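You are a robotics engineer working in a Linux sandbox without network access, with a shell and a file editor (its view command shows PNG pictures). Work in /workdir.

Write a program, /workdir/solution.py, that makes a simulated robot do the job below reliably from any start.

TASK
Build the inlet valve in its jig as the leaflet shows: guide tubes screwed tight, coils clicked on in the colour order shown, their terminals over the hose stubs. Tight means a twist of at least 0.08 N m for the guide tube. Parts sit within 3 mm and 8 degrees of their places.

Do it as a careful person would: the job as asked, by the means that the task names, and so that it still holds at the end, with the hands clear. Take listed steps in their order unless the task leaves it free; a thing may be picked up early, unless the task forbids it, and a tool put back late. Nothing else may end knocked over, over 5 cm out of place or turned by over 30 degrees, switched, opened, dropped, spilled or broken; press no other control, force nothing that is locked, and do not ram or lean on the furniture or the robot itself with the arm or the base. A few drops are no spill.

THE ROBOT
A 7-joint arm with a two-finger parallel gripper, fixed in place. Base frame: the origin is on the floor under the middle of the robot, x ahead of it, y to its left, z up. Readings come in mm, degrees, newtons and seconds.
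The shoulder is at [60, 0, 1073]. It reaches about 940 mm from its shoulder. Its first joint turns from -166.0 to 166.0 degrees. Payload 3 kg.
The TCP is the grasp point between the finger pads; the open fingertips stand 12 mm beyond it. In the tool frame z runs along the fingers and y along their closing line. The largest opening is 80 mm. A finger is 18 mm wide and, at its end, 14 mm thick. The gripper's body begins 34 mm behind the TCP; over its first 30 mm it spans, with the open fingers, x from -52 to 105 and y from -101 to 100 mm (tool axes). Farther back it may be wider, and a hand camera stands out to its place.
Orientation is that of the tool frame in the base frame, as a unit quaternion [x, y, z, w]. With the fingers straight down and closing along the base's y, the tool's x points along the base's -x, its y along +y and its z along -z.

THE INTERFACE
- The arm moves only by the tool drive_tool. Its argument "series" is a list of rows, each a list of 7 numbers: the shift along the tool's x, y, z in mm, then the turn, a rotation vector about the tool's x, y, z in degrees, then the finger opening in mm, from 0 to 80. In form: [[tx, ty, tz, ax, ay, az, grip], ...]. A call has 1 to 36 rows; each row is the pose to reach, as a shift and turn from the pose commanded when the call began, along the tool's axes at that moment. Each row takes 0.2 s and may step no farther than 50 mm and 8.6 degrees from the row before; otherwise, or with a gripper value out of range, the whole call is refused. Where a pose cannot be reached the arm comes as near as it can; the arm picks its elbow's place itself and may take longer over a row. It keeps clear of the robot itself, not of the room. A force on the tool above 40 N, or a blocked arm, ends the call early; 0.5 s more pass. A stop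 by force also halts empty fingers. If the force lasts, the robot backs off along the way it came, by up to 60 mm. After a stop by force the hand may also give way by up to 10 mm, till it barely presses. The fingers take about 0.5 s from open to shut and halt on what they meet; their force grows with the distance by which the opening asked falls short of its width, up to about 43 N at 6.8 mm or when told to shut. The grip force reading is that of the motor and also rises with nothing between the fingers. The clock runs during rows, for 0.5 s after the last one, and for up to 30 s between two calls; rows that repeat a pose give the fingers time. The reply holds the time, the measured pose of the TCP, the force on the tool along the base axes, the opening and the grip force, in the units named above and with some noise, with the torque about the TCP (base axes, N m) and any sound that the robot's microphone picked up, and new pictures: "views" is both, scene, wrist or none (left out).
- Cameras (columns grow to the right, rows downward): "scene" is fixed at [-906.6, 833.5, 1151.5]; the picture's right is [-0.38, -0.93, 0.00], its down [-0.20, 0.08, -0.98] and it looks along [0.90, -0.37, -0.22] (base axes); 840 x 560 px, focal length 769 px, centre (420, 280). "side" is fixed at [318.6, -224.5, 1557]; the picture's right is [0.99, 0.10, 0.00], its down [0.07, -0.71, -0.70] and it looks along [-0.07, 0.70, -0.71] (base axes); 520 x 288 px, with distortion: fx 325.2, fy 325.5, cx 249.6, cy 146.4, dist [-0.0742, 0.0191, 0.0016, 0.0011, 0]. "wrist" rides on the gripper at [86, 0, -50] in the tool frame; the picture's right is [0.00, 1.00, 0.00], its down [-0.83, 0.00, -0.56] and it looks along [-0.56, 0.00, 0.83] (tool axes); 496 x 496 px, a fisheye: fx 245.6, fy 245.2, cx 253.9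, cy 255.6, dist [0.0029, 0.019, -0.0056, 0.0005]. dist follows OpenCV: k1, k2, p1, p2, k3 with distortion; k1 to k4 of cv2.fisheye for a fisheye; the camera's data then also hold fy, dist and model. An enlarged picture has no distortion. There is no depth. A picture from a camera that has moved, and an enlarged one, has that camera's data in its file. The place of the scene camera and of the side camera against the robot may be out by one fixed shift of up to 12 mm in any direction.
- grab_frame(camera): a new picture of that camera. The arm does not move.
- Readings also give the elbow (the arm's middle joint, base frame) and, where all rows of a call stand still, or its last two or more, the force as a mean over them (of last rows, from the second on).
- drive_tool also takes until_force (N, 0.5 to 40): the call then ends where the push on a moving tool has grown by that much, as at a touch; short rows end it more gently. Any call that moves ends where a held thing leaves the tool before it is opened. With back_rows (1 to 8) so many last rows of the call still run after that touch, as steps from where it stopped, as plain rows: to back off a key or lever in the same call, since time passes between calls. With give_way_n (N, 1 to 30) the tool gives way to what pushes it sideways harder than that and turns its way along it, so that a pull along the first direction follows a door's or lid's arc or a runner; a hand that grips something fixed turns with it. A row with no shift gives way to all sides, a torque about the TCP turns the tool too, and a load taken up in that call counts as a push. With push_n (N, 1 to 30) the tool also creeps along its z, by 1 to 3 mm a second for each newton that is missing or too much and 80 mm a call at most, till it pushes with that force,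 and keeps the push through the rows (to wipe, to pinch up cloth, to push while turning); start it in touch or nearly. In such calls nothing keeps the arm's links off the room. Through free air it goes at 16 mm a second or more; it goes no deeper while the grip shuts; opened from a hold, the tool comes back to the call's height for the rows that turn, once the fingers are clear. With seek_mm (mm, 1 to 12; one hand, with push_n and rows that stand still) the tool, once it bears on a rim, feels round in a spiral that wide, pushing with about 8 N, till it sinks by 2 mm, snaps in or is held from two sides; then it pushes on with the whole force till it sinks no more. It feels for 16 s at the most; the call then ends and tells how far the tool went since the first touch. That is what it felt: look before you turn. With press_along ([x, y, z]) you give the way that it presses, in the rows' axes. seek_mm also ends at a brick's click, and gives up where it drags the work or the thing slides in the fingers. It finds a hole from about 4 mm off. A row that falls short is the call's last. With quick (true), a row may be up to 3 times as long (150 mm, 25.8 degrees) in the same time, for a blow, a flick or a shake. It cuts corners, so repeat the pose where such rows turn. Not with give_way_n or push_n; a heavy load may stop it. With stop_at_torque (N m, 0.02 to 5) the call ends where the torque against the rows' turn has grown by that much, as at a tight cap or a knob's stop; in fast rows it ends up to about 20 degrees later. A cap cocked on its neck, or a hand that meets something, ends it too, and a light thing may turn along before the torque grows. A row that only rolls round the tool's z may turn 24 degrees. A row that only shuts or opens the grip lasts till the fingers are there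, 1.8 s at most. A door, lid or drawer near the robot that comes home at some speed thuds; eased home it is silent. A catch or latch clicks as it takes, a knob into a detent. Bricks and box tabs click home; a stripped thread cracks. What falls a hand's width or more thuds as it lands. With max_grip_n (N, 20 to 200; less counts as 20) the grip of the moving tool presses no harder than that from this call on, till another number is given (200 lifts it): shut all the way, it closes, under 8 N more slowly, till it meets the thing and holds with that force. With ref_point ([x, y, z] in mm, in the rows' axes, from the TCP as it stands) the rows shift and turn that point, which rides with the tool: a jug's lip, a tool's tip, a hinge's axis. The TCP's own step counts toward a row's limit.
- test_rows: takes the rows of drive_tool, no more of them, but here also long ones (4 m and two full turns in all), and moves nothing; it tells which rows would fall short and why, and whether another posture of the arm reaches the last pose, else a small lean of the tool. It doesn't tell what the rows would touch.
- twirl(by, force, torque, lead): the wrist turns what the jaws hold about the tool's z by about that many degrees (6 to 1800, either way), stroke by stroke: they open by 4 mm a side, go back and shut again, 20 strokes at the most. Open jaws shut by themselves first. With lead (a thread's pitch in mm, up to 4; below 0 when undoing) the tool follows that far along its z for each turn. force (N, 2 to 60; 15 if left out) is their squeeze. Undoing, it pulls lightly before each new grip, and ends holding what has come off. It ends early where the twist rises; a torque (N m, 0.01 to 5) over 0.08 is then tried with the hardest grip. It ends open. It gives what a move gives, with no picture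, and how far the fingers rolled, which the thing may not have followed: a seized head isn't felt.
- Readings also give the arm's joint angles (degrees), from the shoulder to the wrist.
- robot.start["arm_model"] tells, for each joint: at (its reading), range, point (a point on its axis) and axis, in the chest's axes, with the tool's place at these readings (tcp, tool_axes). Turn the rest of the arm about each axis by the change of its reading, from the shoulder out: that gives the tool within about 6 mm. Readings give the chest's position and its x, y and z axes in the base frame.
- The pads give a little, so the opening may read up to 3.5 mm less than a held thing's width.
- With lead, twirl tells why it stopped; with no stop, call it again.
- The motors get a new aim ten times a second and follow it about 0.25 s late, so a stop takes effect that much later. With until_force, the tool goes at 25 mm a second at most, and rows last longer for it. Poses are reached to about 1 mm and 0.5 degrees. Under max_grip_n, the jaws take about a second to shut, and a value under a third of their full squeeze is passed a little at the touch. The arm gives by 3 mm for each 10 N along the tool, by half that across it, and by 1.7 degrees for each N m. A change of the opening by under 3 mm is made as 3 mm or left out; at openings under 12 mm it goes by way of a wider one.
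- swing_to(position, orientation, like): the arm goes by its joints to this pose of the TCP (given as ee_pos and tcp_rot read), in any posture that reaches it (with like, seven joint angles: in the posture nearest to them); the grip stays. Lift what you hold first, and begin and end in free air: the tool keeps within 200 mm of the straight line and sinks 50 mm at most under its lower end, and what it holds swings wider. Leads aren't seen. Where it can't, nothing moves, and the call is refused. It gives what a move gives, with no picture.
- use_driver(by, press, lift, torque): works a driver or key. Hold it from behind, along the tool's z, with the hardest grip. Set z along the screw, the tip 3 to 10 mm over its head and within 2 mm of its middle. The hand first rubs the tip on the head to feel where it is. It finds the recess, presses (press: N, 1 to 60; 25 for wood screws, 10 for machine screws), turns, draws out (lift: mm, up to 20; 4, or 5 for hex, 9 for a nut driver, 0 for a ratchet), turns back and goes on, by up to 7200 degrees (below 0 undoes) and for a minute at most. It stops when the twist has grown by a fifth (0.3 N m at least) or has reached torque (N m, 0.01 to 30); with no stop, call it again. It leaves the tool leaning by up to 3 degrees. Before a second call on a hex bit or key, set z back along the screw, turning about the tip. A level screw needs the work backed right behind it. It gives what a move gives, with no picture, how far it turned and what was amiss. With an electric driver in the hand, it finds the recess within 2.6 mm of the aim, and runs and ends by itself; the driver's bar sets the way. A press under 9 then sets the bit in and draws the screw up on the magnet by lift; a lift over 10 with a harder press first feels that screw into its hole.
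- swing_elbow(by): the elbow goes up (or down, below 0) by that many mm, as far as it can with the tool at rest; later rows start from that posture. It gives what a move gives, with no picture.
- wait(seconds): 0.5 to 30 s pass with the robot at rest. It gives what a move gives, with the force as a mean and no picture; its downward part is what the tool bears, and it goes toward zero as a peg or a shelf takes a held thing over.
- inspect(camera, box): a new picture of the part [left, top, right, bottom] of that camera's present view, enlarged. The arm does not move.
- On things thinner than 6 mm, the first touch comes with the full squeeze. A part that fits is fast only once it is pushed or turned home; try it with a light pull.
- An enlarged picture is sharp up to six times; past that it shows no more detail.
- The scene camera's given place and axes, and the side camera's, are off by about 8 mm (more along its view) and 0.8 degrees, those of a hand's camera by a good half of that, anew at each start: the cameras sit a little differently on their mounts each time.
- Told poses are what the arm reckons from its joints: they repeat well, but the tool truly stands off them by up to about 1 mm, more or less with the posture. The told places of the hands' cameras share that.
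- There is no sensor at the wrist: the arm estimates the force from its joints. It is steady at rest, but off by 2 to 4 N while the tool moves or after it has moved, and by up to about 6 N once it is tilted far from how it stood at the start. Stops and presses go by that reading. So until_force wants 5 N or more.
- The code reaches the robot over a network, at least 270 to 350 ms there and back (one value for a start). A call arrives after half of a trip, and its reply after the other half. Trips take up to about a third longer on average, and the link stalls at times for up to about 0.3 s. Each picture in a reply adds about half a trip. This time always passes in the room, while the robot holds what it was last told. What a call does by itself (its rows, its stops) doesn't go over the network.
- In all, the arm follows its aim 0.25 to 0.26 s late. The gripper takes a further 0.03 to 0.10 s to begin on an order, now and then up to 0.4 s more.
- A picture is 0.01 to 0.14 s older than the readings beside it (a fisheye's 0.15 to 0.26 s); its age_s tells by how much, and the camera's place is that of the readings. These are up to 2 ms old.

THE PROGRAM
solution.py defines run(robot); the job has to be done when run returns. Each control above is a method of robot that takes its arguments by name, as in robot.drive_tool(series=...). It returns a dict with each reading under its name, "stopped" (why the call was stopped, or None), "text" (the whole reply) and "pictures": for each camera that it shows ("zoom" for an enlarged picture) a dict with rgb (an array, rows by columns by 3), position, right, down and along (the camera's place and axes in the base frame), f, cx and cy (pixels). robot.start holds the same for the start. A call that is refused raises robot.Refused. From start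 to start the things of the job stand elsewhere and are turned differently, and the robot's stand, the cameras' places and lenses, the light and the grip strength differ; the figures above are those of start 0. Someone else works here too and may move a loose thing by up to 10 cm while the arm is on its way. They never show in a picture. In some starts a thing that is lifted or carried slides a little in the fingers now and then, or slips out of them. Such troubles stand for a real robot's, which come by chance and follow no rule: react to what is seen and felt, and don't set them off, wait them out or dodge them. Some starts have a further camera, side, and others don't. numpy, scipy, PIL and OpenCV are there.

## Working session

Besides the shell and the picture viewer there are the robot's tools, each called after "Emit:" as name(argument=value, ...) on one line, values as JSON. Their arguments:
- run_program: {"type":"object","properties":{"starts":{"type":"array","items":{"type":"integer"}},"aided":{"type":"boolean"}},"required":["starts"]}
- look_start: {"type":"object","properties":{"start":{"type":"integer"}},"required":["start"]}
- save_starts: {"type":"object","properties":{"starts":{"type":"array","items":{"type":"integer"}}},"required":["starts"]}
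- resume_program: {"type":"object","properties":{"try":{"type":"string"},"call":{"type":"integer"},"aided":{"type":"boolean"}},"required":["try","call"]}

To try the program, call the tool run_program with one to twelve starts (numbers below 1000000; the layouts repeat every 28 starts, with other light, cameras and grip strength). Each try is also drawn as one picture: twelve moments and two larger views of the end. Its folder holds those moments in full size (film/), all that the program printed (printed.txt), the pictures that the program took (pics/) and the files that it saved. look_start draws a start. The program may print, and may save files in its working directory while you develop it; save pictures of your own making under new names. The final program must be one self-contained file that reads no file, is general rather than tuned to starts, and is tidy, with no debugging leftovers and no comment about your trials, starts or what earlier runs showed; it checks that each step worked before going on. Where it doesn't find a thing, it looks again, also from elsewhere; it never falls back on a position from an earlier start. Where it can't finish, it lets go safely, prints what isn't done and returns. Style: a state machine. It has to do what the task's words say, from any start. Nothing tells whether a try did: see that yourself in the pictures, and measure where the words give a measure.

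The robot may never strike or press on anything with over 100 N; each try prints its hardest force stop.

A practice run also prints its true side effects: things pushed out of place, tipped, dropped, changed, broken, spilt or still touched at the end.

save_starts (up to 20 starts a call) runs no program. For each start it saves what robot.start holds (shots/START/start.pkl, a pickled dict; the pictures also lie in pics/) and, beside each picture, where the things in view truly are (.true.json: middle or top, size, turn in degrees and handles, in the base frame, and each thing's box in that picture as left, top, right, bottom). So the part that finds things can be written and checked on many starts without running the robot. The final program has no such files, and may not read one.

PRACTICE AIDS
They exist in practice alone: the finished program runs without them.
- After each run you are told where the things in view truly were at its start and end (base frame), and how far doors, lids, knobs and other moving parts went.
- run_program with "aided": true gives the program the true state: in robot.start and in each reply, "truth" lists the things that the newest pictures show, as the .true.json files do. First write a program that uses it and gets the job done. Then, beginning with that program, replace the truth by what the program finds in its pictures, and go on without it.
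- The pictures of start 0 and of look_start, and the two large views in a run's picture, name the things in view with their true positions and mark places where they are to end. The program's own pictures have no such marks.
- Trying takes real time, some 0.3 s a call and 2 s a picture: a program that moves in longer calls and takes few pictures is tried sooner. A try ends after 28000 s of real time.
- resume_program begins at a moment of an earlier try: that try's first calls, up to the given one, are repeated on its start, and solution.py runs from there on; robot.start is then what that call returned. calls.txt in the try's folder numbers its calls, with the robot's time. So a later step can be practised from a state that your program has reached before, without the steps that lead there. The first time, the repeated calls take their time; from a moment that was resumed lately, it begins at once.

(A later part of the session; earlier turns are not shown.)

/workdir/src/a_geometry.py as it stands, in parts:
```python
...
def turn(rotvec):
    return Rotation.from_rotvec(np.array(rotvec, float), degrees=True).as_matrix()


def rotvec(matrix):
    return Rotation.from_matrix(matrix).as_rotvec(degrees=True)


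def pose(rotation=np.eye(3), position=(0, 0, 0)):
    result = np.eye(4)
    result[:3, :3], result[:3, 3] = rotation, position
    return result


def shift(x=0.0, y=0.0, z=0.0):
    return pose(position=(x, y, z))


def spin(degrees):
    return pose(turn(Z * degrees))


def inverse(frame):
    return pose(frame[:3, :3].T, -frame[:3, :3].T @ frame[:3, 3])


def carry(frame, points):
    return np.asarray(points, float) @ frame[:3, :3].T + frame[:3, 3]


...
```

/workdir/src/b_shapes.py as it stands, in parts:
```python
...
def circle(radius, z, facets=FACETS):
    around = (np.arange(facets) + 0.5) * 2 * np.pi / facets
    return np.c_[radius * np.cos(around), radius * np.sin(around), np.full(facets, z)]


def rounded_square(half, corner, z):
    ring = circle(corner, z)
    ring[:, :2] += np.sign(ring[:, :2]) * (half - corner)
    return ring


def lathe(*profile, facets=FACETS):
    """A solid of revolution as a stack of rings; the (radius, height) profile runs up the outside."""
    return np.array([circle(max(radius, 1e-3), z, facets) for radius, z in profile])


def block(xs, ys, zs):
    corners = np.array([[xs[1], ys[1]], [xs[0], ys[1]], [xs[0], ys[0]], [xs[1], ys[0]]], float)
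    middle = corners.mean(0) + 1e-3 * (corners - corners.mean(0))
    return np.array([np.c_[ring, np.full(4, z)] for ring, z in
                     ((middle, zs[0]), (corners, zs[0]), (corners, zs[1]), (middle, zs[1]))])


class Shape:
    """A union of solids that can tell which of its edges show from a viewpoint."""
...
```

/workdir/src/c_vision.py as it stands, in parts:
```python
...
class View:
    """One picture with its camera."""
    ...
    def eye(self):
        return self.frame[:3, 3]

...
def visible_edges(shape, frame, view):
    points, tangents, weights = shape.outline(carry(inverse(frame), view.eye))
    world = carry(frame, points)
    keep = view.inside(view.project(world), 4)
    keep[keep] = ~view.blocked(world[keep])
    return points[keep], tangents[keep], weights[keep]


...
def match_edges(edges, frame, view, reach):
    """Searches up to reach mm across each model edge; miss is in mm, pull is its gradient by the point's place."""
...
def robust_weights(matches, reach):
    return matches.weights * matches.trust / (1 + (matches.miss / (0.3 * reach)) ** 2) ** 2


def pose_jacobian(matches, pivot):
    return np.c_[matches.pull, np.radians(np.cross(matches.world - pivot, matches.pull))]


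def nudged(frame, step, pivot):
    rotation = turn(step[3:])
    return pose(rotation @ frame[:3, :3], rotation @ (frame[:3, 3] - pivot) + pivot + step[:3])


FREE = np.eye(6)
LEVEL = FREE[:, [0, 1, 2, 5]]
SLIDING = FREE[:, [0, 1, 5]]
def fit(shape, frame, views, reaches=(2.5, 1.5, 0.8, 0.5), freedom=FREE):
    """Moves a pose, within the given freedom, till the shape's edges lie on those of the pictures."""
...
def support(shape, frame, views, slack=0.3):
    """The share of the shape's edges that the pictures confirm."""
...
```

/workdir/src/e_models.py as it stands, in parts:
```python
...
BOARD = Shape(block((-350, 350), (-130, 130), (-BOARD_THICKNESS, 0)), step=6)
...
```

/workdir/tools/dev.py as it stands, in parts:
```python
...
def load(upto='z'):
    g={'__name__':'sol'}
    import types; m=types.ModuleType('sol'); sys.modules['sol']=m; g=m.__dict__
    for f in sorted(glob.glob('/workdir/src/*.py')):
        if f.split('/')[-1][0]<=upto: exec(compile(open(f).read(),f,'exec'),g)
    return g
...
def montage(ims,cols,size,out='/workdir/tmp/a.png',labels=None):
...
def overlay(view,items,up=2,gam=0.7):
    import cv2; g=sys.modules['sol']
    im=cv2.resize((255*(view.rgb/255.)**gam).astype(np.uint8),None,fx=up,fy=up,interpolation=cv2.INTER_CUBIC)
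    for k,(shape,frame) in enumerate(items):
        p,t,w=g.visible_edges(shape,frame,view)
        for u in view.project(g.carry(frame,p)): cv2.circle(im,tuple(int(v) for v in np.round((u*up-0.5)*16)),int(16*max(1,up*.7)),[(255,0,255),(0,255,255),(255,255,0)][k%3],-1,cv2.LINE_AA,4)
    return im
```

View /workdir/tmp/a.png

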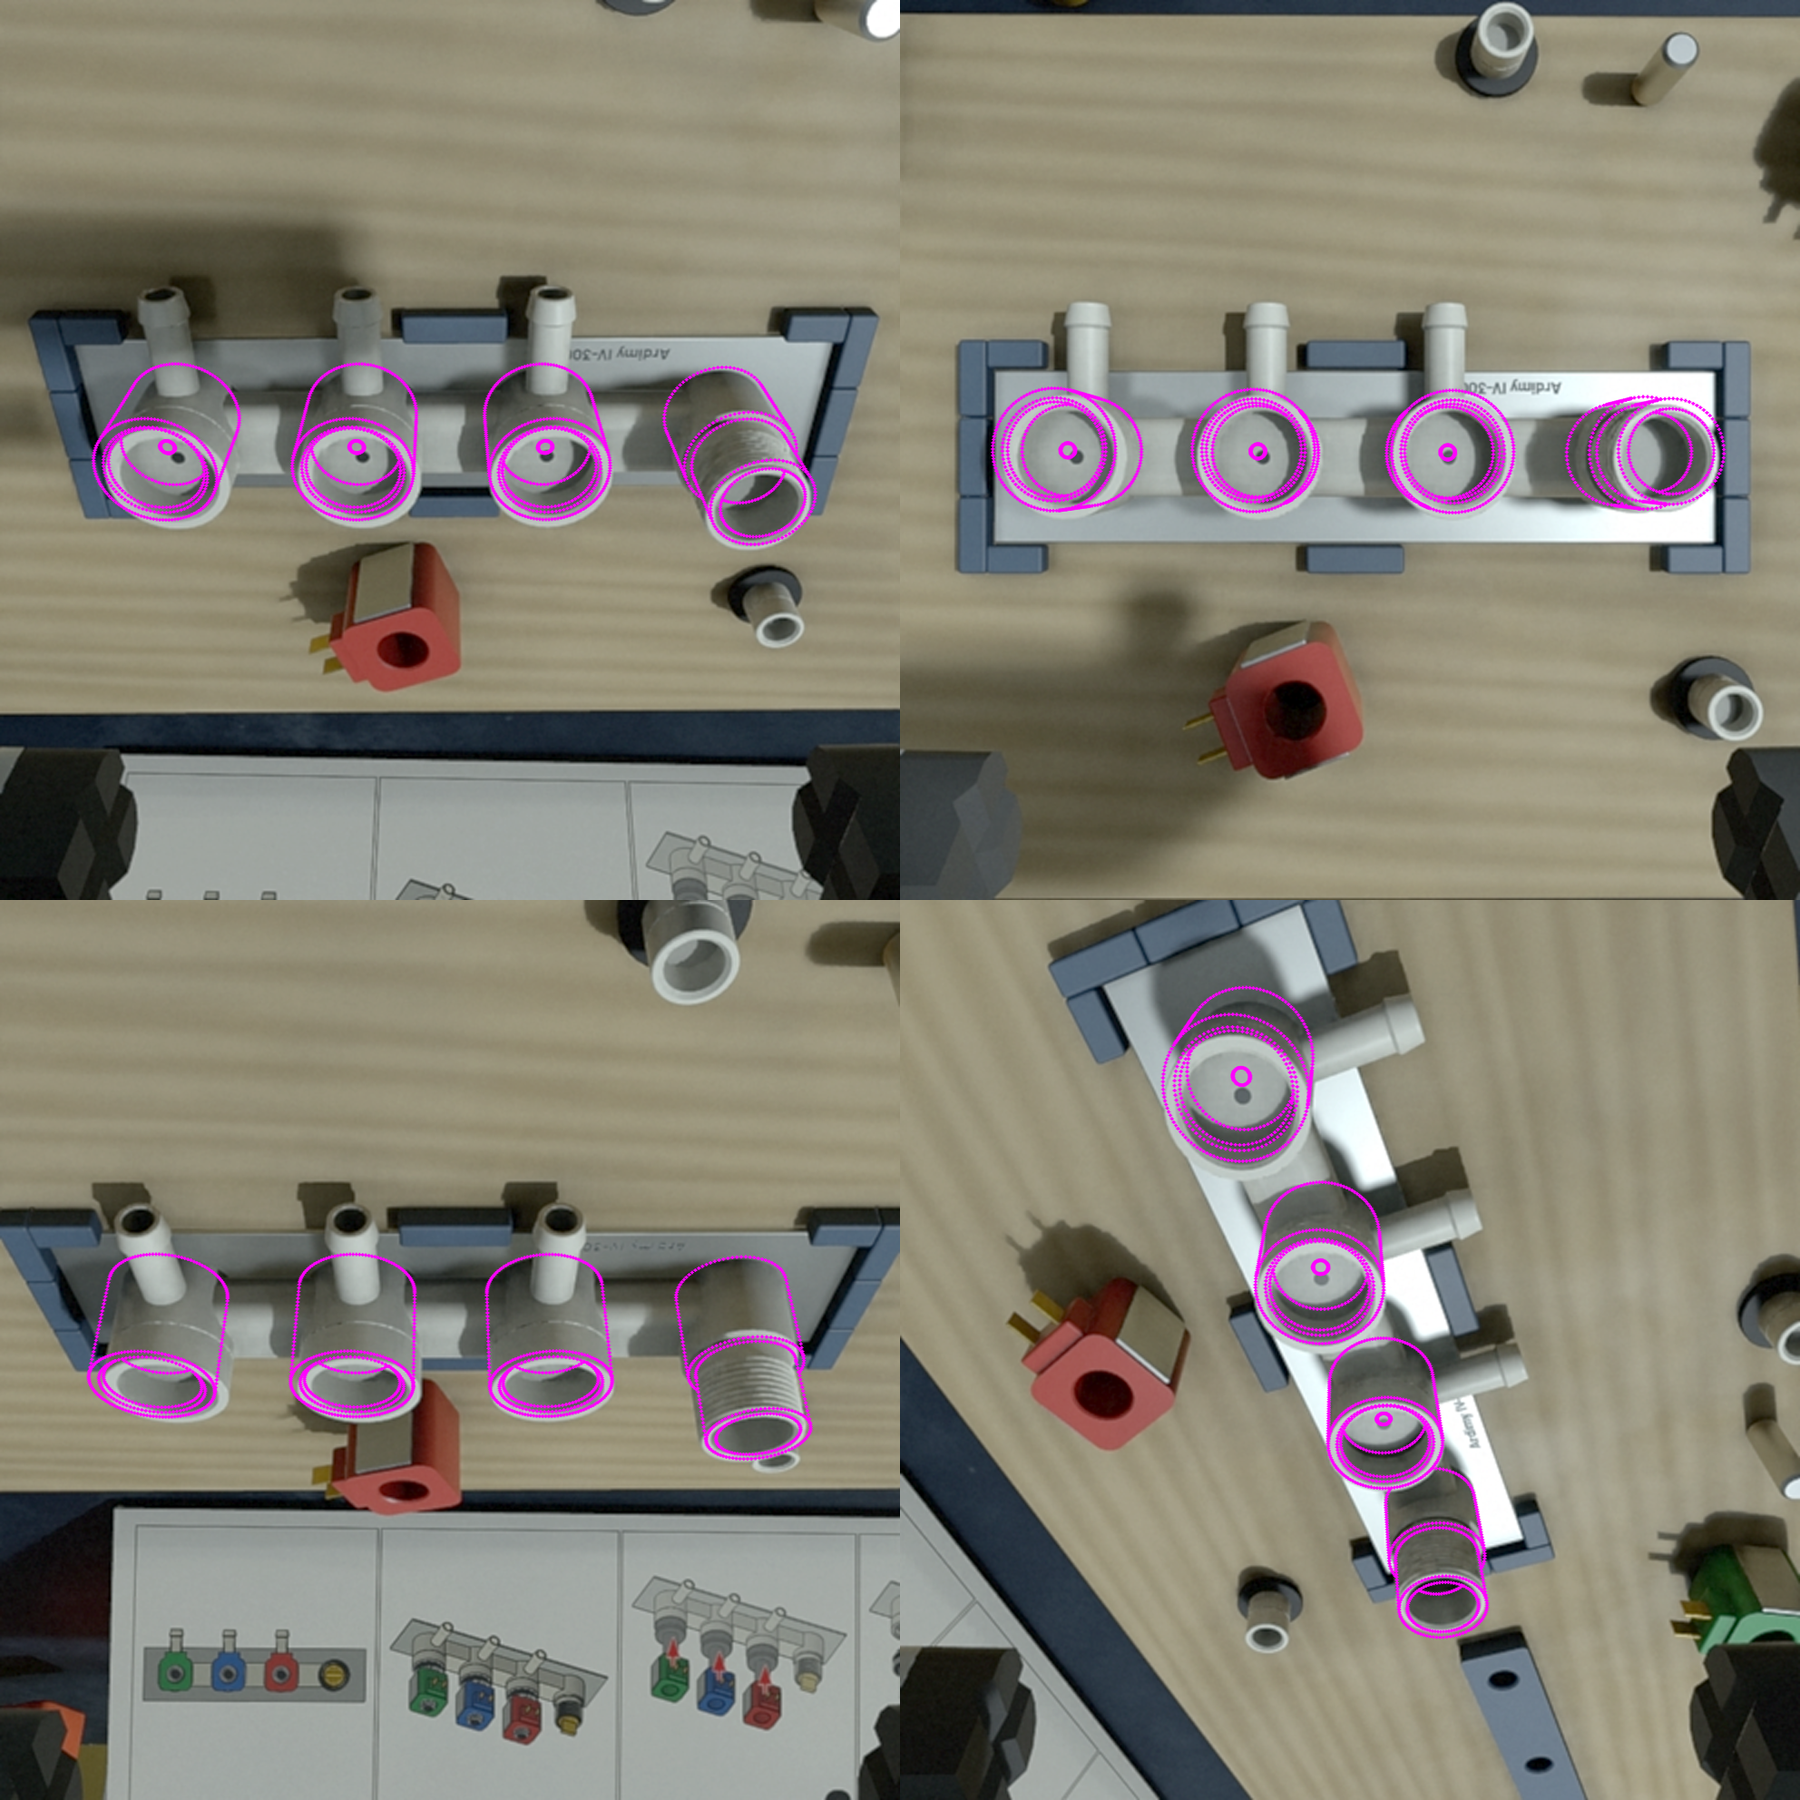

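```bash
cd /workdir; cat > tmp/t4.py <<'E'
import sys; sys.path.insert(0,'tools'); from dev import *; globals().update(load())
log=pickle.load(open('runs/006_start2/log.pkl','rb'))
M=np.array([[0,1,0],[-0.8272,0,-0.5619],[-0.5619,0,0.8272]]).T
A=[];b=[]
for e in log:
    if e['tag']=='hand': continue
    v=View(e['pic']); R=v.told[:3,:3]@M.T
    A.append(np.c_[R,np.eye(3)]); b.append(v.eye-e['T'][:3,3])
A=np.concatenate(A); b=np.concatenate(b); x=np.linalg.lstsq(A,b,rcond=None)[0]; print(x,(A@x-b).reshape(-1,3).std(0))
print([ (log[k+1]['pic']['position']-log[k]['pic']['position']).round(1) for k in range(2,26,3)])
print(np.mean([rotvec(M.T@(inverse(e['T'])@View(e['pic']).told)[:3,:3]) for e in log if e['tag']!='hand'],0))
E
python3 tmp/t4.py
cat > tools/dims.py <<'E'
# parametric fit of dimensions: params -> Shape; joint with pose and optionally hand-eye
import sys; sys.path.insert(0,'/workdir/tools'); from dev import *; G=load(); globals().update(G)
from scipy.spatial import cKDTree
def dimfit(build,par,frame,views,reaches,free=FREE,cal=None,fixed=(),verbose=True):
    names=[k for k in par if k not in fixed]
    for reach in reaches:
        S=build(**par); D=[]
        for k in names:
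            S2=build(**{**par,k:par[k]+0.01})
            if len(S2.points)==len(S.points): D.append((S2.points-S.points)/0.01)
            else:
                S2=build(**{**par,k:par[k]-0.01}); D.append((S2.points-S.points)/-0.01 if len(S2.points)==len(S.points) else np.zeros_like(S.points))
        D=np.stack(D,2); D[np.abs(D)>5]=0; tree=cKDTree(S.points)
        nf=free.shape[1]; n=nf+len(names)+(6 if cal is not None else 0); N=0.05*np.eye(n); g=np.zeros(n); piv=carry(frame,S.middle); ms=[]
        for v in views:
            ed=visible_edges(S,frame,v)
            if not len(ed[0]): continue
            m=match_edges(ed,frame,v,reach); idx=tree.query(ed[0])[1]
            J=np.c_[pose_jacobian(m,piv)@free,np.einsum('ni,nik->nk',m.pull@frame[:3,:3],D[idx])]
            if cal is not None: J=np.c_[J,-pose_jacobian(m,v.eye)@np.kron(np.eye(2),v.frame[:3,:3])]
            w=robust_weights(m,reach); N+=J.T@(J*w[:,None]); g+=J.T@(w*m.miss)
        st=np.linalg.solve(N,g); frame=nudged(frame,free@st[:nf],piv)
        for k,d in zip(names,st[nf:]): par[k]+=float(np.clip(d,-1,1))
        if cal is not None:
            cal=cal@pose(turn(st[-3:]),st[-6:-3])
            for v in views: v.frame=v.told@cal
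    S=build(**par)
    if verbose: print({k:round(v,2) for k,v in par.items()},'\n  pose',frame[:3,3],rotvec(frame[:3,:3]),'' if cal is None else (cal[:3,3],rotvec(cal[:3,:3])),'support',np.array([support(S,frame,[v]) for v in views]))
    return S,frame,cal
E
cat > tmp/t5.py <<'E'
exec(open('tools/dims.py').read())
log=pickle.load(open('runs/006_start2/log.pkl','rb'))
B=pose(turn(Z*-90),[500,250,754])
def body(pitch,ro,rim,rc,ri,floor,dot,iro,iz,iro2,irim,iri,iri2,px,py,pz,sr,sz,sy):
    seat=lathe((0,pz),(ro,pz),(ro,rim),(rc,rim),(ri,rim-1.2),(ri,floor),(dot,floor),(dot,floor-0.3),(0,floor-0.3))
    inlet=lathe((0,pz),(iro,pz),(iro,iz),(iro2,iz),(iro2,irim),(iri2,irim),(iri,irim-1),(iri,33),(0,33))
    stub=carry(pose(turn(X*90),(0,0,sz)),lathe((0,14),(sr,14),(sr,sy-7),(sr+1,sy-7),(sr,sy),(0,sy),facets=24))
    return Shape(block((-px,px),(-py,py),(0,pz)),carry(shift(-1.5*pitch),inlet),*(carry(shift(x*pitch),s) for x in (-.5,.5,1.5) for s in (seat,stub)))
par=dict(pitch=50,ro=16.5,rim=34,rc=13.5,ri=12.5,floor=23,dot=2,iro=15,iz=29,iro2=13,irim=48,iri=10.5,iri2=11.3,px=105,py=25,pz=2,sr=5.5,sz=13,sy=43)
views=[View(e['pic']) for e in log if e['tag']=='body']
S,f,c=dimfit(body,par,B,views,[6,6,4,4,3,3,2,2,1.5,1.5,1,1,1],LEVEL,np.eye(4))
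views=[View(e['pic'],c) for e in log if e['tag'] in('body','half')]
S,f,c=dimfit(body,par,f,views,[1.5,1.5,1,1,1,.7,.7,.5,.5,.5],LEVEL,c,fixed=('pz',))
for k in range(0,24,3):
    g=fit(S,f,views[k:k+3],(1,.5,.4),LEVEL); print(g[:3,3]-f[:3,3],rotvec(g[:3,:3]),support(S,g,views[k:k+3]))
pickle.dump(c,open('tmp/cal6.pkl','wb'))
montage([overlay(views[k],[(S,f)]) for k in (1,5,7,14)],2,800)
E
python3 tmp/t5.py
```

```text
[ 86.05  -0.03 -50.24   0.86  -0.63   0.8 ] [0.17 0.25 0.21]
[array([0., 0., 0.]), array([-0.1,  0. ,  0. ]), array([0.1, 0. , 0. ]), array([-0.1,  0. ,  0.1]), array([0. , 0.1, 0. ]), array([0., 0., 0.]), array([-0.1,  0. ,  0.1]), array([0., 0., 0.])]
[-0.01 -0.09  0.05]
{'pitch': 50.03, 'ro': 15.99, 'rim': 32.15, 'rc': 12.47, 'ri': 12.39, 'floor': 21.86, 'dot': 1.51, 'iro': 14.67, 'iz': 25.34, 'iro2': 13.18, 'irim': 45.73, 'iri': 10.05, 'iri2': 10.12, 'px': 105.1, 'py': 24.77, 'pz': 0.49, 'sr': 5.55, 'sz': 10.39, 'sy': 42.36} 
  pose [500.99 249.07 755.94] [  0.     0.   -89.86] (array([-2.42, -1.08, -5.37]), array([ 0.14,  0.24, -0.02])) support [0.64 0.75 0.53 0.63 0.72 0.74 0.64 0.76]
{'pitch': 50.12, 'ro': 16.02, 'rim': 32.28, 'rc': 12.4, 'ri': 12.47, 'floor': 21.85, 'dot': 1.69, 'iro': 14.89, 'iz': 25.57, 'iro2': 13.22, 'irim': 45.63, 'iri': 10.2, 'iri2': 10.21, 'px': 105.23, 'py': 24.76, 'pz': 0.49, 'sr': 5.56, 'sz': 10.45, 'sy': 42.51} 
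  pose [501.01 249.03 756.14] [  0.     0.   -89.92] (array([-2.32, -0.89, -6.21]), array([0.15, 0.22, 0.05])) support [0.62 0.61 0.62 0.73 0.73 0.75 0.53 0.56 0.49 0.64 0.64 0.67 0.7  0.7  0.7  0.73 0.71 0.71 0.63 0.58 0.57 0.75 0.73 0.74]
[-0.05  0.11  0.22] [  0.     0.   -89.82] 0.6263106916124673
[ 0.06 -0.05  0.08] [  0.     0.   -89.92] 0.7298145893689063
[-0.01  0.15  0.23] [  0.     0.   -89.68] 0.5745652493993406
[-0.02  0.16  0.58] [  0.     0.   -89.89] 0.6696759646164603
[-0.06 -0.04 -0.  ] [  0.     0.   -89.89] 0.7049316851744035
[-0.13  0.12 -0.31] [  0.     0.   -89.97] 0.7372058156804514
[ 0.09  0.14 -0.05] [  0.     0.   -89.94] 0.6409144626585707
[ 0.01 -0.08  0.02] [  0.     0.   -89.93] 0.7543951338314774
```

View /workdir/tmp/a.png

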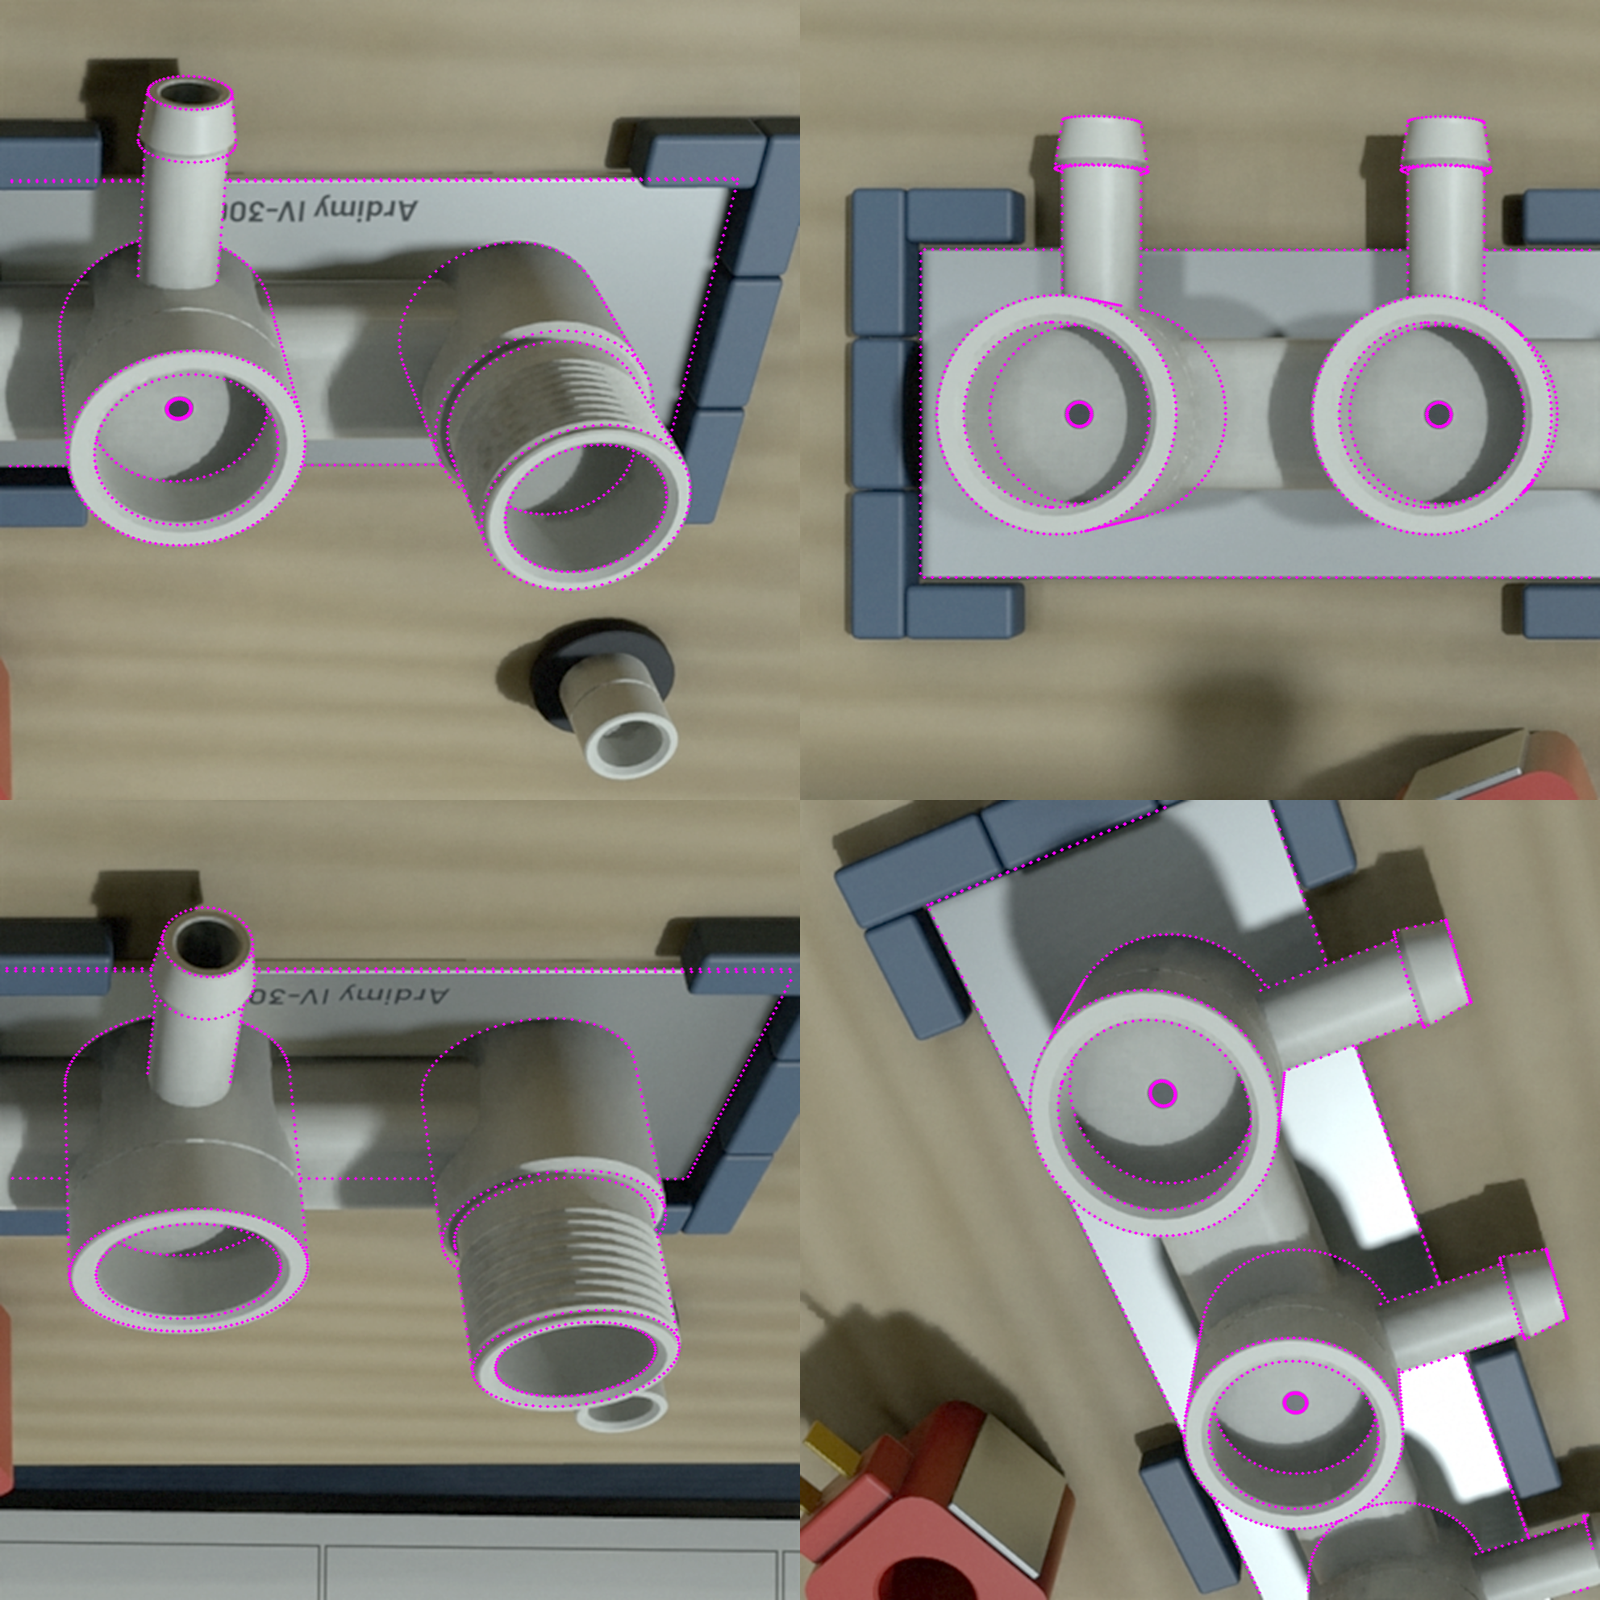

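```bash
cd /workdir; cat > tmp/t6.py <<'E'
exec(open('tools/dims.py').read())
log=pickle.load(open('runs/006_start2/log.pkl','rb'))
B=pose(turn(Z*-90),[501,249,754.3])
def body(pitch,ro,rim,ri,floor,dot,iro,iz,iro2,irim,iri,px,py,pz,sr,sz,sy,pr,pzz,rb,zb):
    seat=lathe((0,pz),(rb,pz),(rb,zb),(ro,zb+2),(ro,rim),(ri,rim),(ri,floor),(dot,floor),(dot,floor-0.3),(0,floor-0.3))
    inlet=lathe((0,pz),(iro,pz),(iro,iz),(iro2,iz),(iro2,irim),(iri,irim),(iri,33),(0,33))
    stub=carry(pose(turn(X*90),(0,0,sz)),lathe((0,14),(sr,14),(sr,sy-7),(sr+1,sy-7),(sr,sy),(0,sy),facets=24))
    pipe=carry(pose(turn(Y*90),(0,0,pzz)),lathe((0,-75),(pr,-75),(pr,75),(0,75),facets=24))
    return Shape(pipe,block((-px,px),(-py,py),(0,pz)),carry(shift(-1.5*pitch),inlet),*(carry(shift(x*pitch),s) for x in (-.5,.5,1.5) for s in (seat,stub)))
par=dict(pitch=50,ro=16,rim=34,ri=12.5,floor=23.8,dot=1.7,iro=15,iz=28,iro2=13.2,irim=47.6,iri=10.2,px=105,py=25,pz=2,sr=5.5,sz=12,sy=42.5,pr=10,pzz=12,rb=16,zb=20)
c=pickle.load(open('tmp/cal6.pkl','rb'))
views=[View(e['pic'],c) for e in log if e['tag'] in('body','half')]
S,f,c=dimfit(body,par,B,views,[2,2,1.5,1.5,1,1,1,.7,.7,.5,.5,.5],LEVEL,c,fixed=('pitch','px','rim','zb'))
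pickle.dump(c,open('tmp/cal6.pkl','wb'))
b=fit(BOARD,f,[View(e['pic'],c) for e in log if e['tag'] in('body','board')],(3,2,1,1),LEVEL); print('board',b[:3,3],rotvec(b[:3,:3]))
ims=[]
def part(tag,build,par,frame,free=FREE,fixed=()):
    views=[View(e['pic'],c) for e in log if e['tag']==tag]
    frame=fit(build(**par),frame,views,(2,2,1.5),free)
    S,f,_=dimfit(build,par,frame,views,[1.5,1.5,1.2,1,1,.7,.7,.5,.5,.4,.4,.4],free,fixed=fixed)
    ims.extend(overlay(v,[(S,f)]) for v in views[-3:])
zb=b[2,3]
def dia(r1,z1,r2,h,r3,fl): return Shape(lathe((0,0),(r1,0),(r1,z1),(r2,z1),(r2,h),(r3,h),(r3,fl),(0,fl)))
part('dia',dia,dict(r1=12,z1=3,r2=7.5,h=19,r3=5.5,fl=10),shift(384,290,zb),LEVEL[:,:2])
def plu(r,h,c,r2): return Shape(lathe((0,0),(r2,0),(r,c),(r,h-c),(r2,h),(0,h)))
part('plu',plu,dict(r=5,h=28,c=1,r2=4),shift(393,335,zb),LEVEL[:,:2])
def stra(r,z1,a,b,h): return Shape(lathe((0,0),(r,0),(r,z1),(0,z1)),block((-a,a),(-b,b),(z1,h)))
part('stra',stra,dict(r=10,z1=13,a=7.5,b=2,h=27),shift(353,161,zb-14)@spin(-42),SLIDING)
def coil(hw,cr,h,hr,yx,yy,y0,y1,bx,by,b0,b1,tx,ty,t0,t1):
    core=np.array([circle(hr,0),rounded_square(hw,cr,0),rounded_square(hw,cr,h),circle(hr,h),circle(hr,0),rounded_square(hw,cr,0)])[:5]
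    return Shape(core,*(block(sorted((s*hw,s*yx)),(-yy,yy),(y0,y1)) for s in(-1,1)),block((-bx,bx),(-by,-hw),(b0,b1)),*(block((s*tx-.4,s*tx+.4),(-ty,-by),(t0,t1)) for s in(-1,1)))
part('coil',coil,dict(hw=15.5,cr=5,h=31,hr=7.5,yx=16.5,yy=9,y0=.5,y1=30.5,bx=10,by=21,b0=17,b1=29,tx=5,ty=29.5,t0=20,t1=26),shift(414+1-7*np.sin(np.radians(62)),398-1+7*np.cos(np.radians(62)),zb)@spin(62),SLIDING)
montage(ims,4,450)
E
python3 tmp/t6.py
```

```text
{'pitch': 50, 'ro': 16.0, 'rim': 34, 'ri': 12.4, 'floor': 23.61, 'dot': 1.69, 'iro': 14.86, 'iz': 27.35, 'iro2': 13.2, 'irim': 47.28, 'iri': 10.21, 'px': 105, 'py': 24.67, 'pz': 2.25, 'sr': 5.54, 'sz': 12.21, 'sy': 42.42, 'pr': 10.25, 'pzz': 12.7, 'rb': 15.91, 'zb': 20} 
  pose [501.01 249.02 754.42] [  0.     0.   -89.96] (array([-2.28, -0.88, -5.6 ]), array([0.16, 0.21, 0.09])) support [0.6  0.58 0.61 0.72 0.72 0.75 0.61 0.58 0.57 0.64 0.64 0.67 0.7  0.68 0.71 0.73 0.71 0.69 0.61 0.52 0.51 0.74 0.73 0.72]
board [501.52 247.97 756.59] [ -0.    -0.   -90.09]
{'r1': 11.96, 'z1': 1.62, 'r2': 7.48, 'h': 18.49, 'r3': 5.33, 'fl': 9.24} 
  pose [384.06 289.98 756.59] [0. 0. 0.]  support [0.9  0.56 0.48 0.36]
{'r': 4.97, 'h': 26.07, 'c': -1.06, 'r2': 3.89} 
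  pose [393.26 335.06 756.59] [0. 0. 0.]  support [0.69 0.72 0.72 0.53]
{'r': 9.93, 'z1': 11.69, 'a': 7.03, 'b': 1.89, 'h': 26.44} 
  pose [352.99 161.25 742.59] [  0.     0.   -43.69]  support [0.75 0.64 0.54]
{'hw': 15.57, 'cr': 6.93, 'h': 29.86, 'hr': 7.5, 'yx': 16.46, 'yy': 8.93, 'y0': -0.45, 'y1': 29.41, 'bx': 9.89, 'by': 20.39, 'b0': 14.5, 'b1': 27.6, 'tx': 4.93, 'ty': 29.49, 't0': 20.35, 't1': 24.18} 
  pose [408.32 400.64 756.59] [ 0.    0.   62.69]  support [0.63 0.4  0.48 0.53]
```

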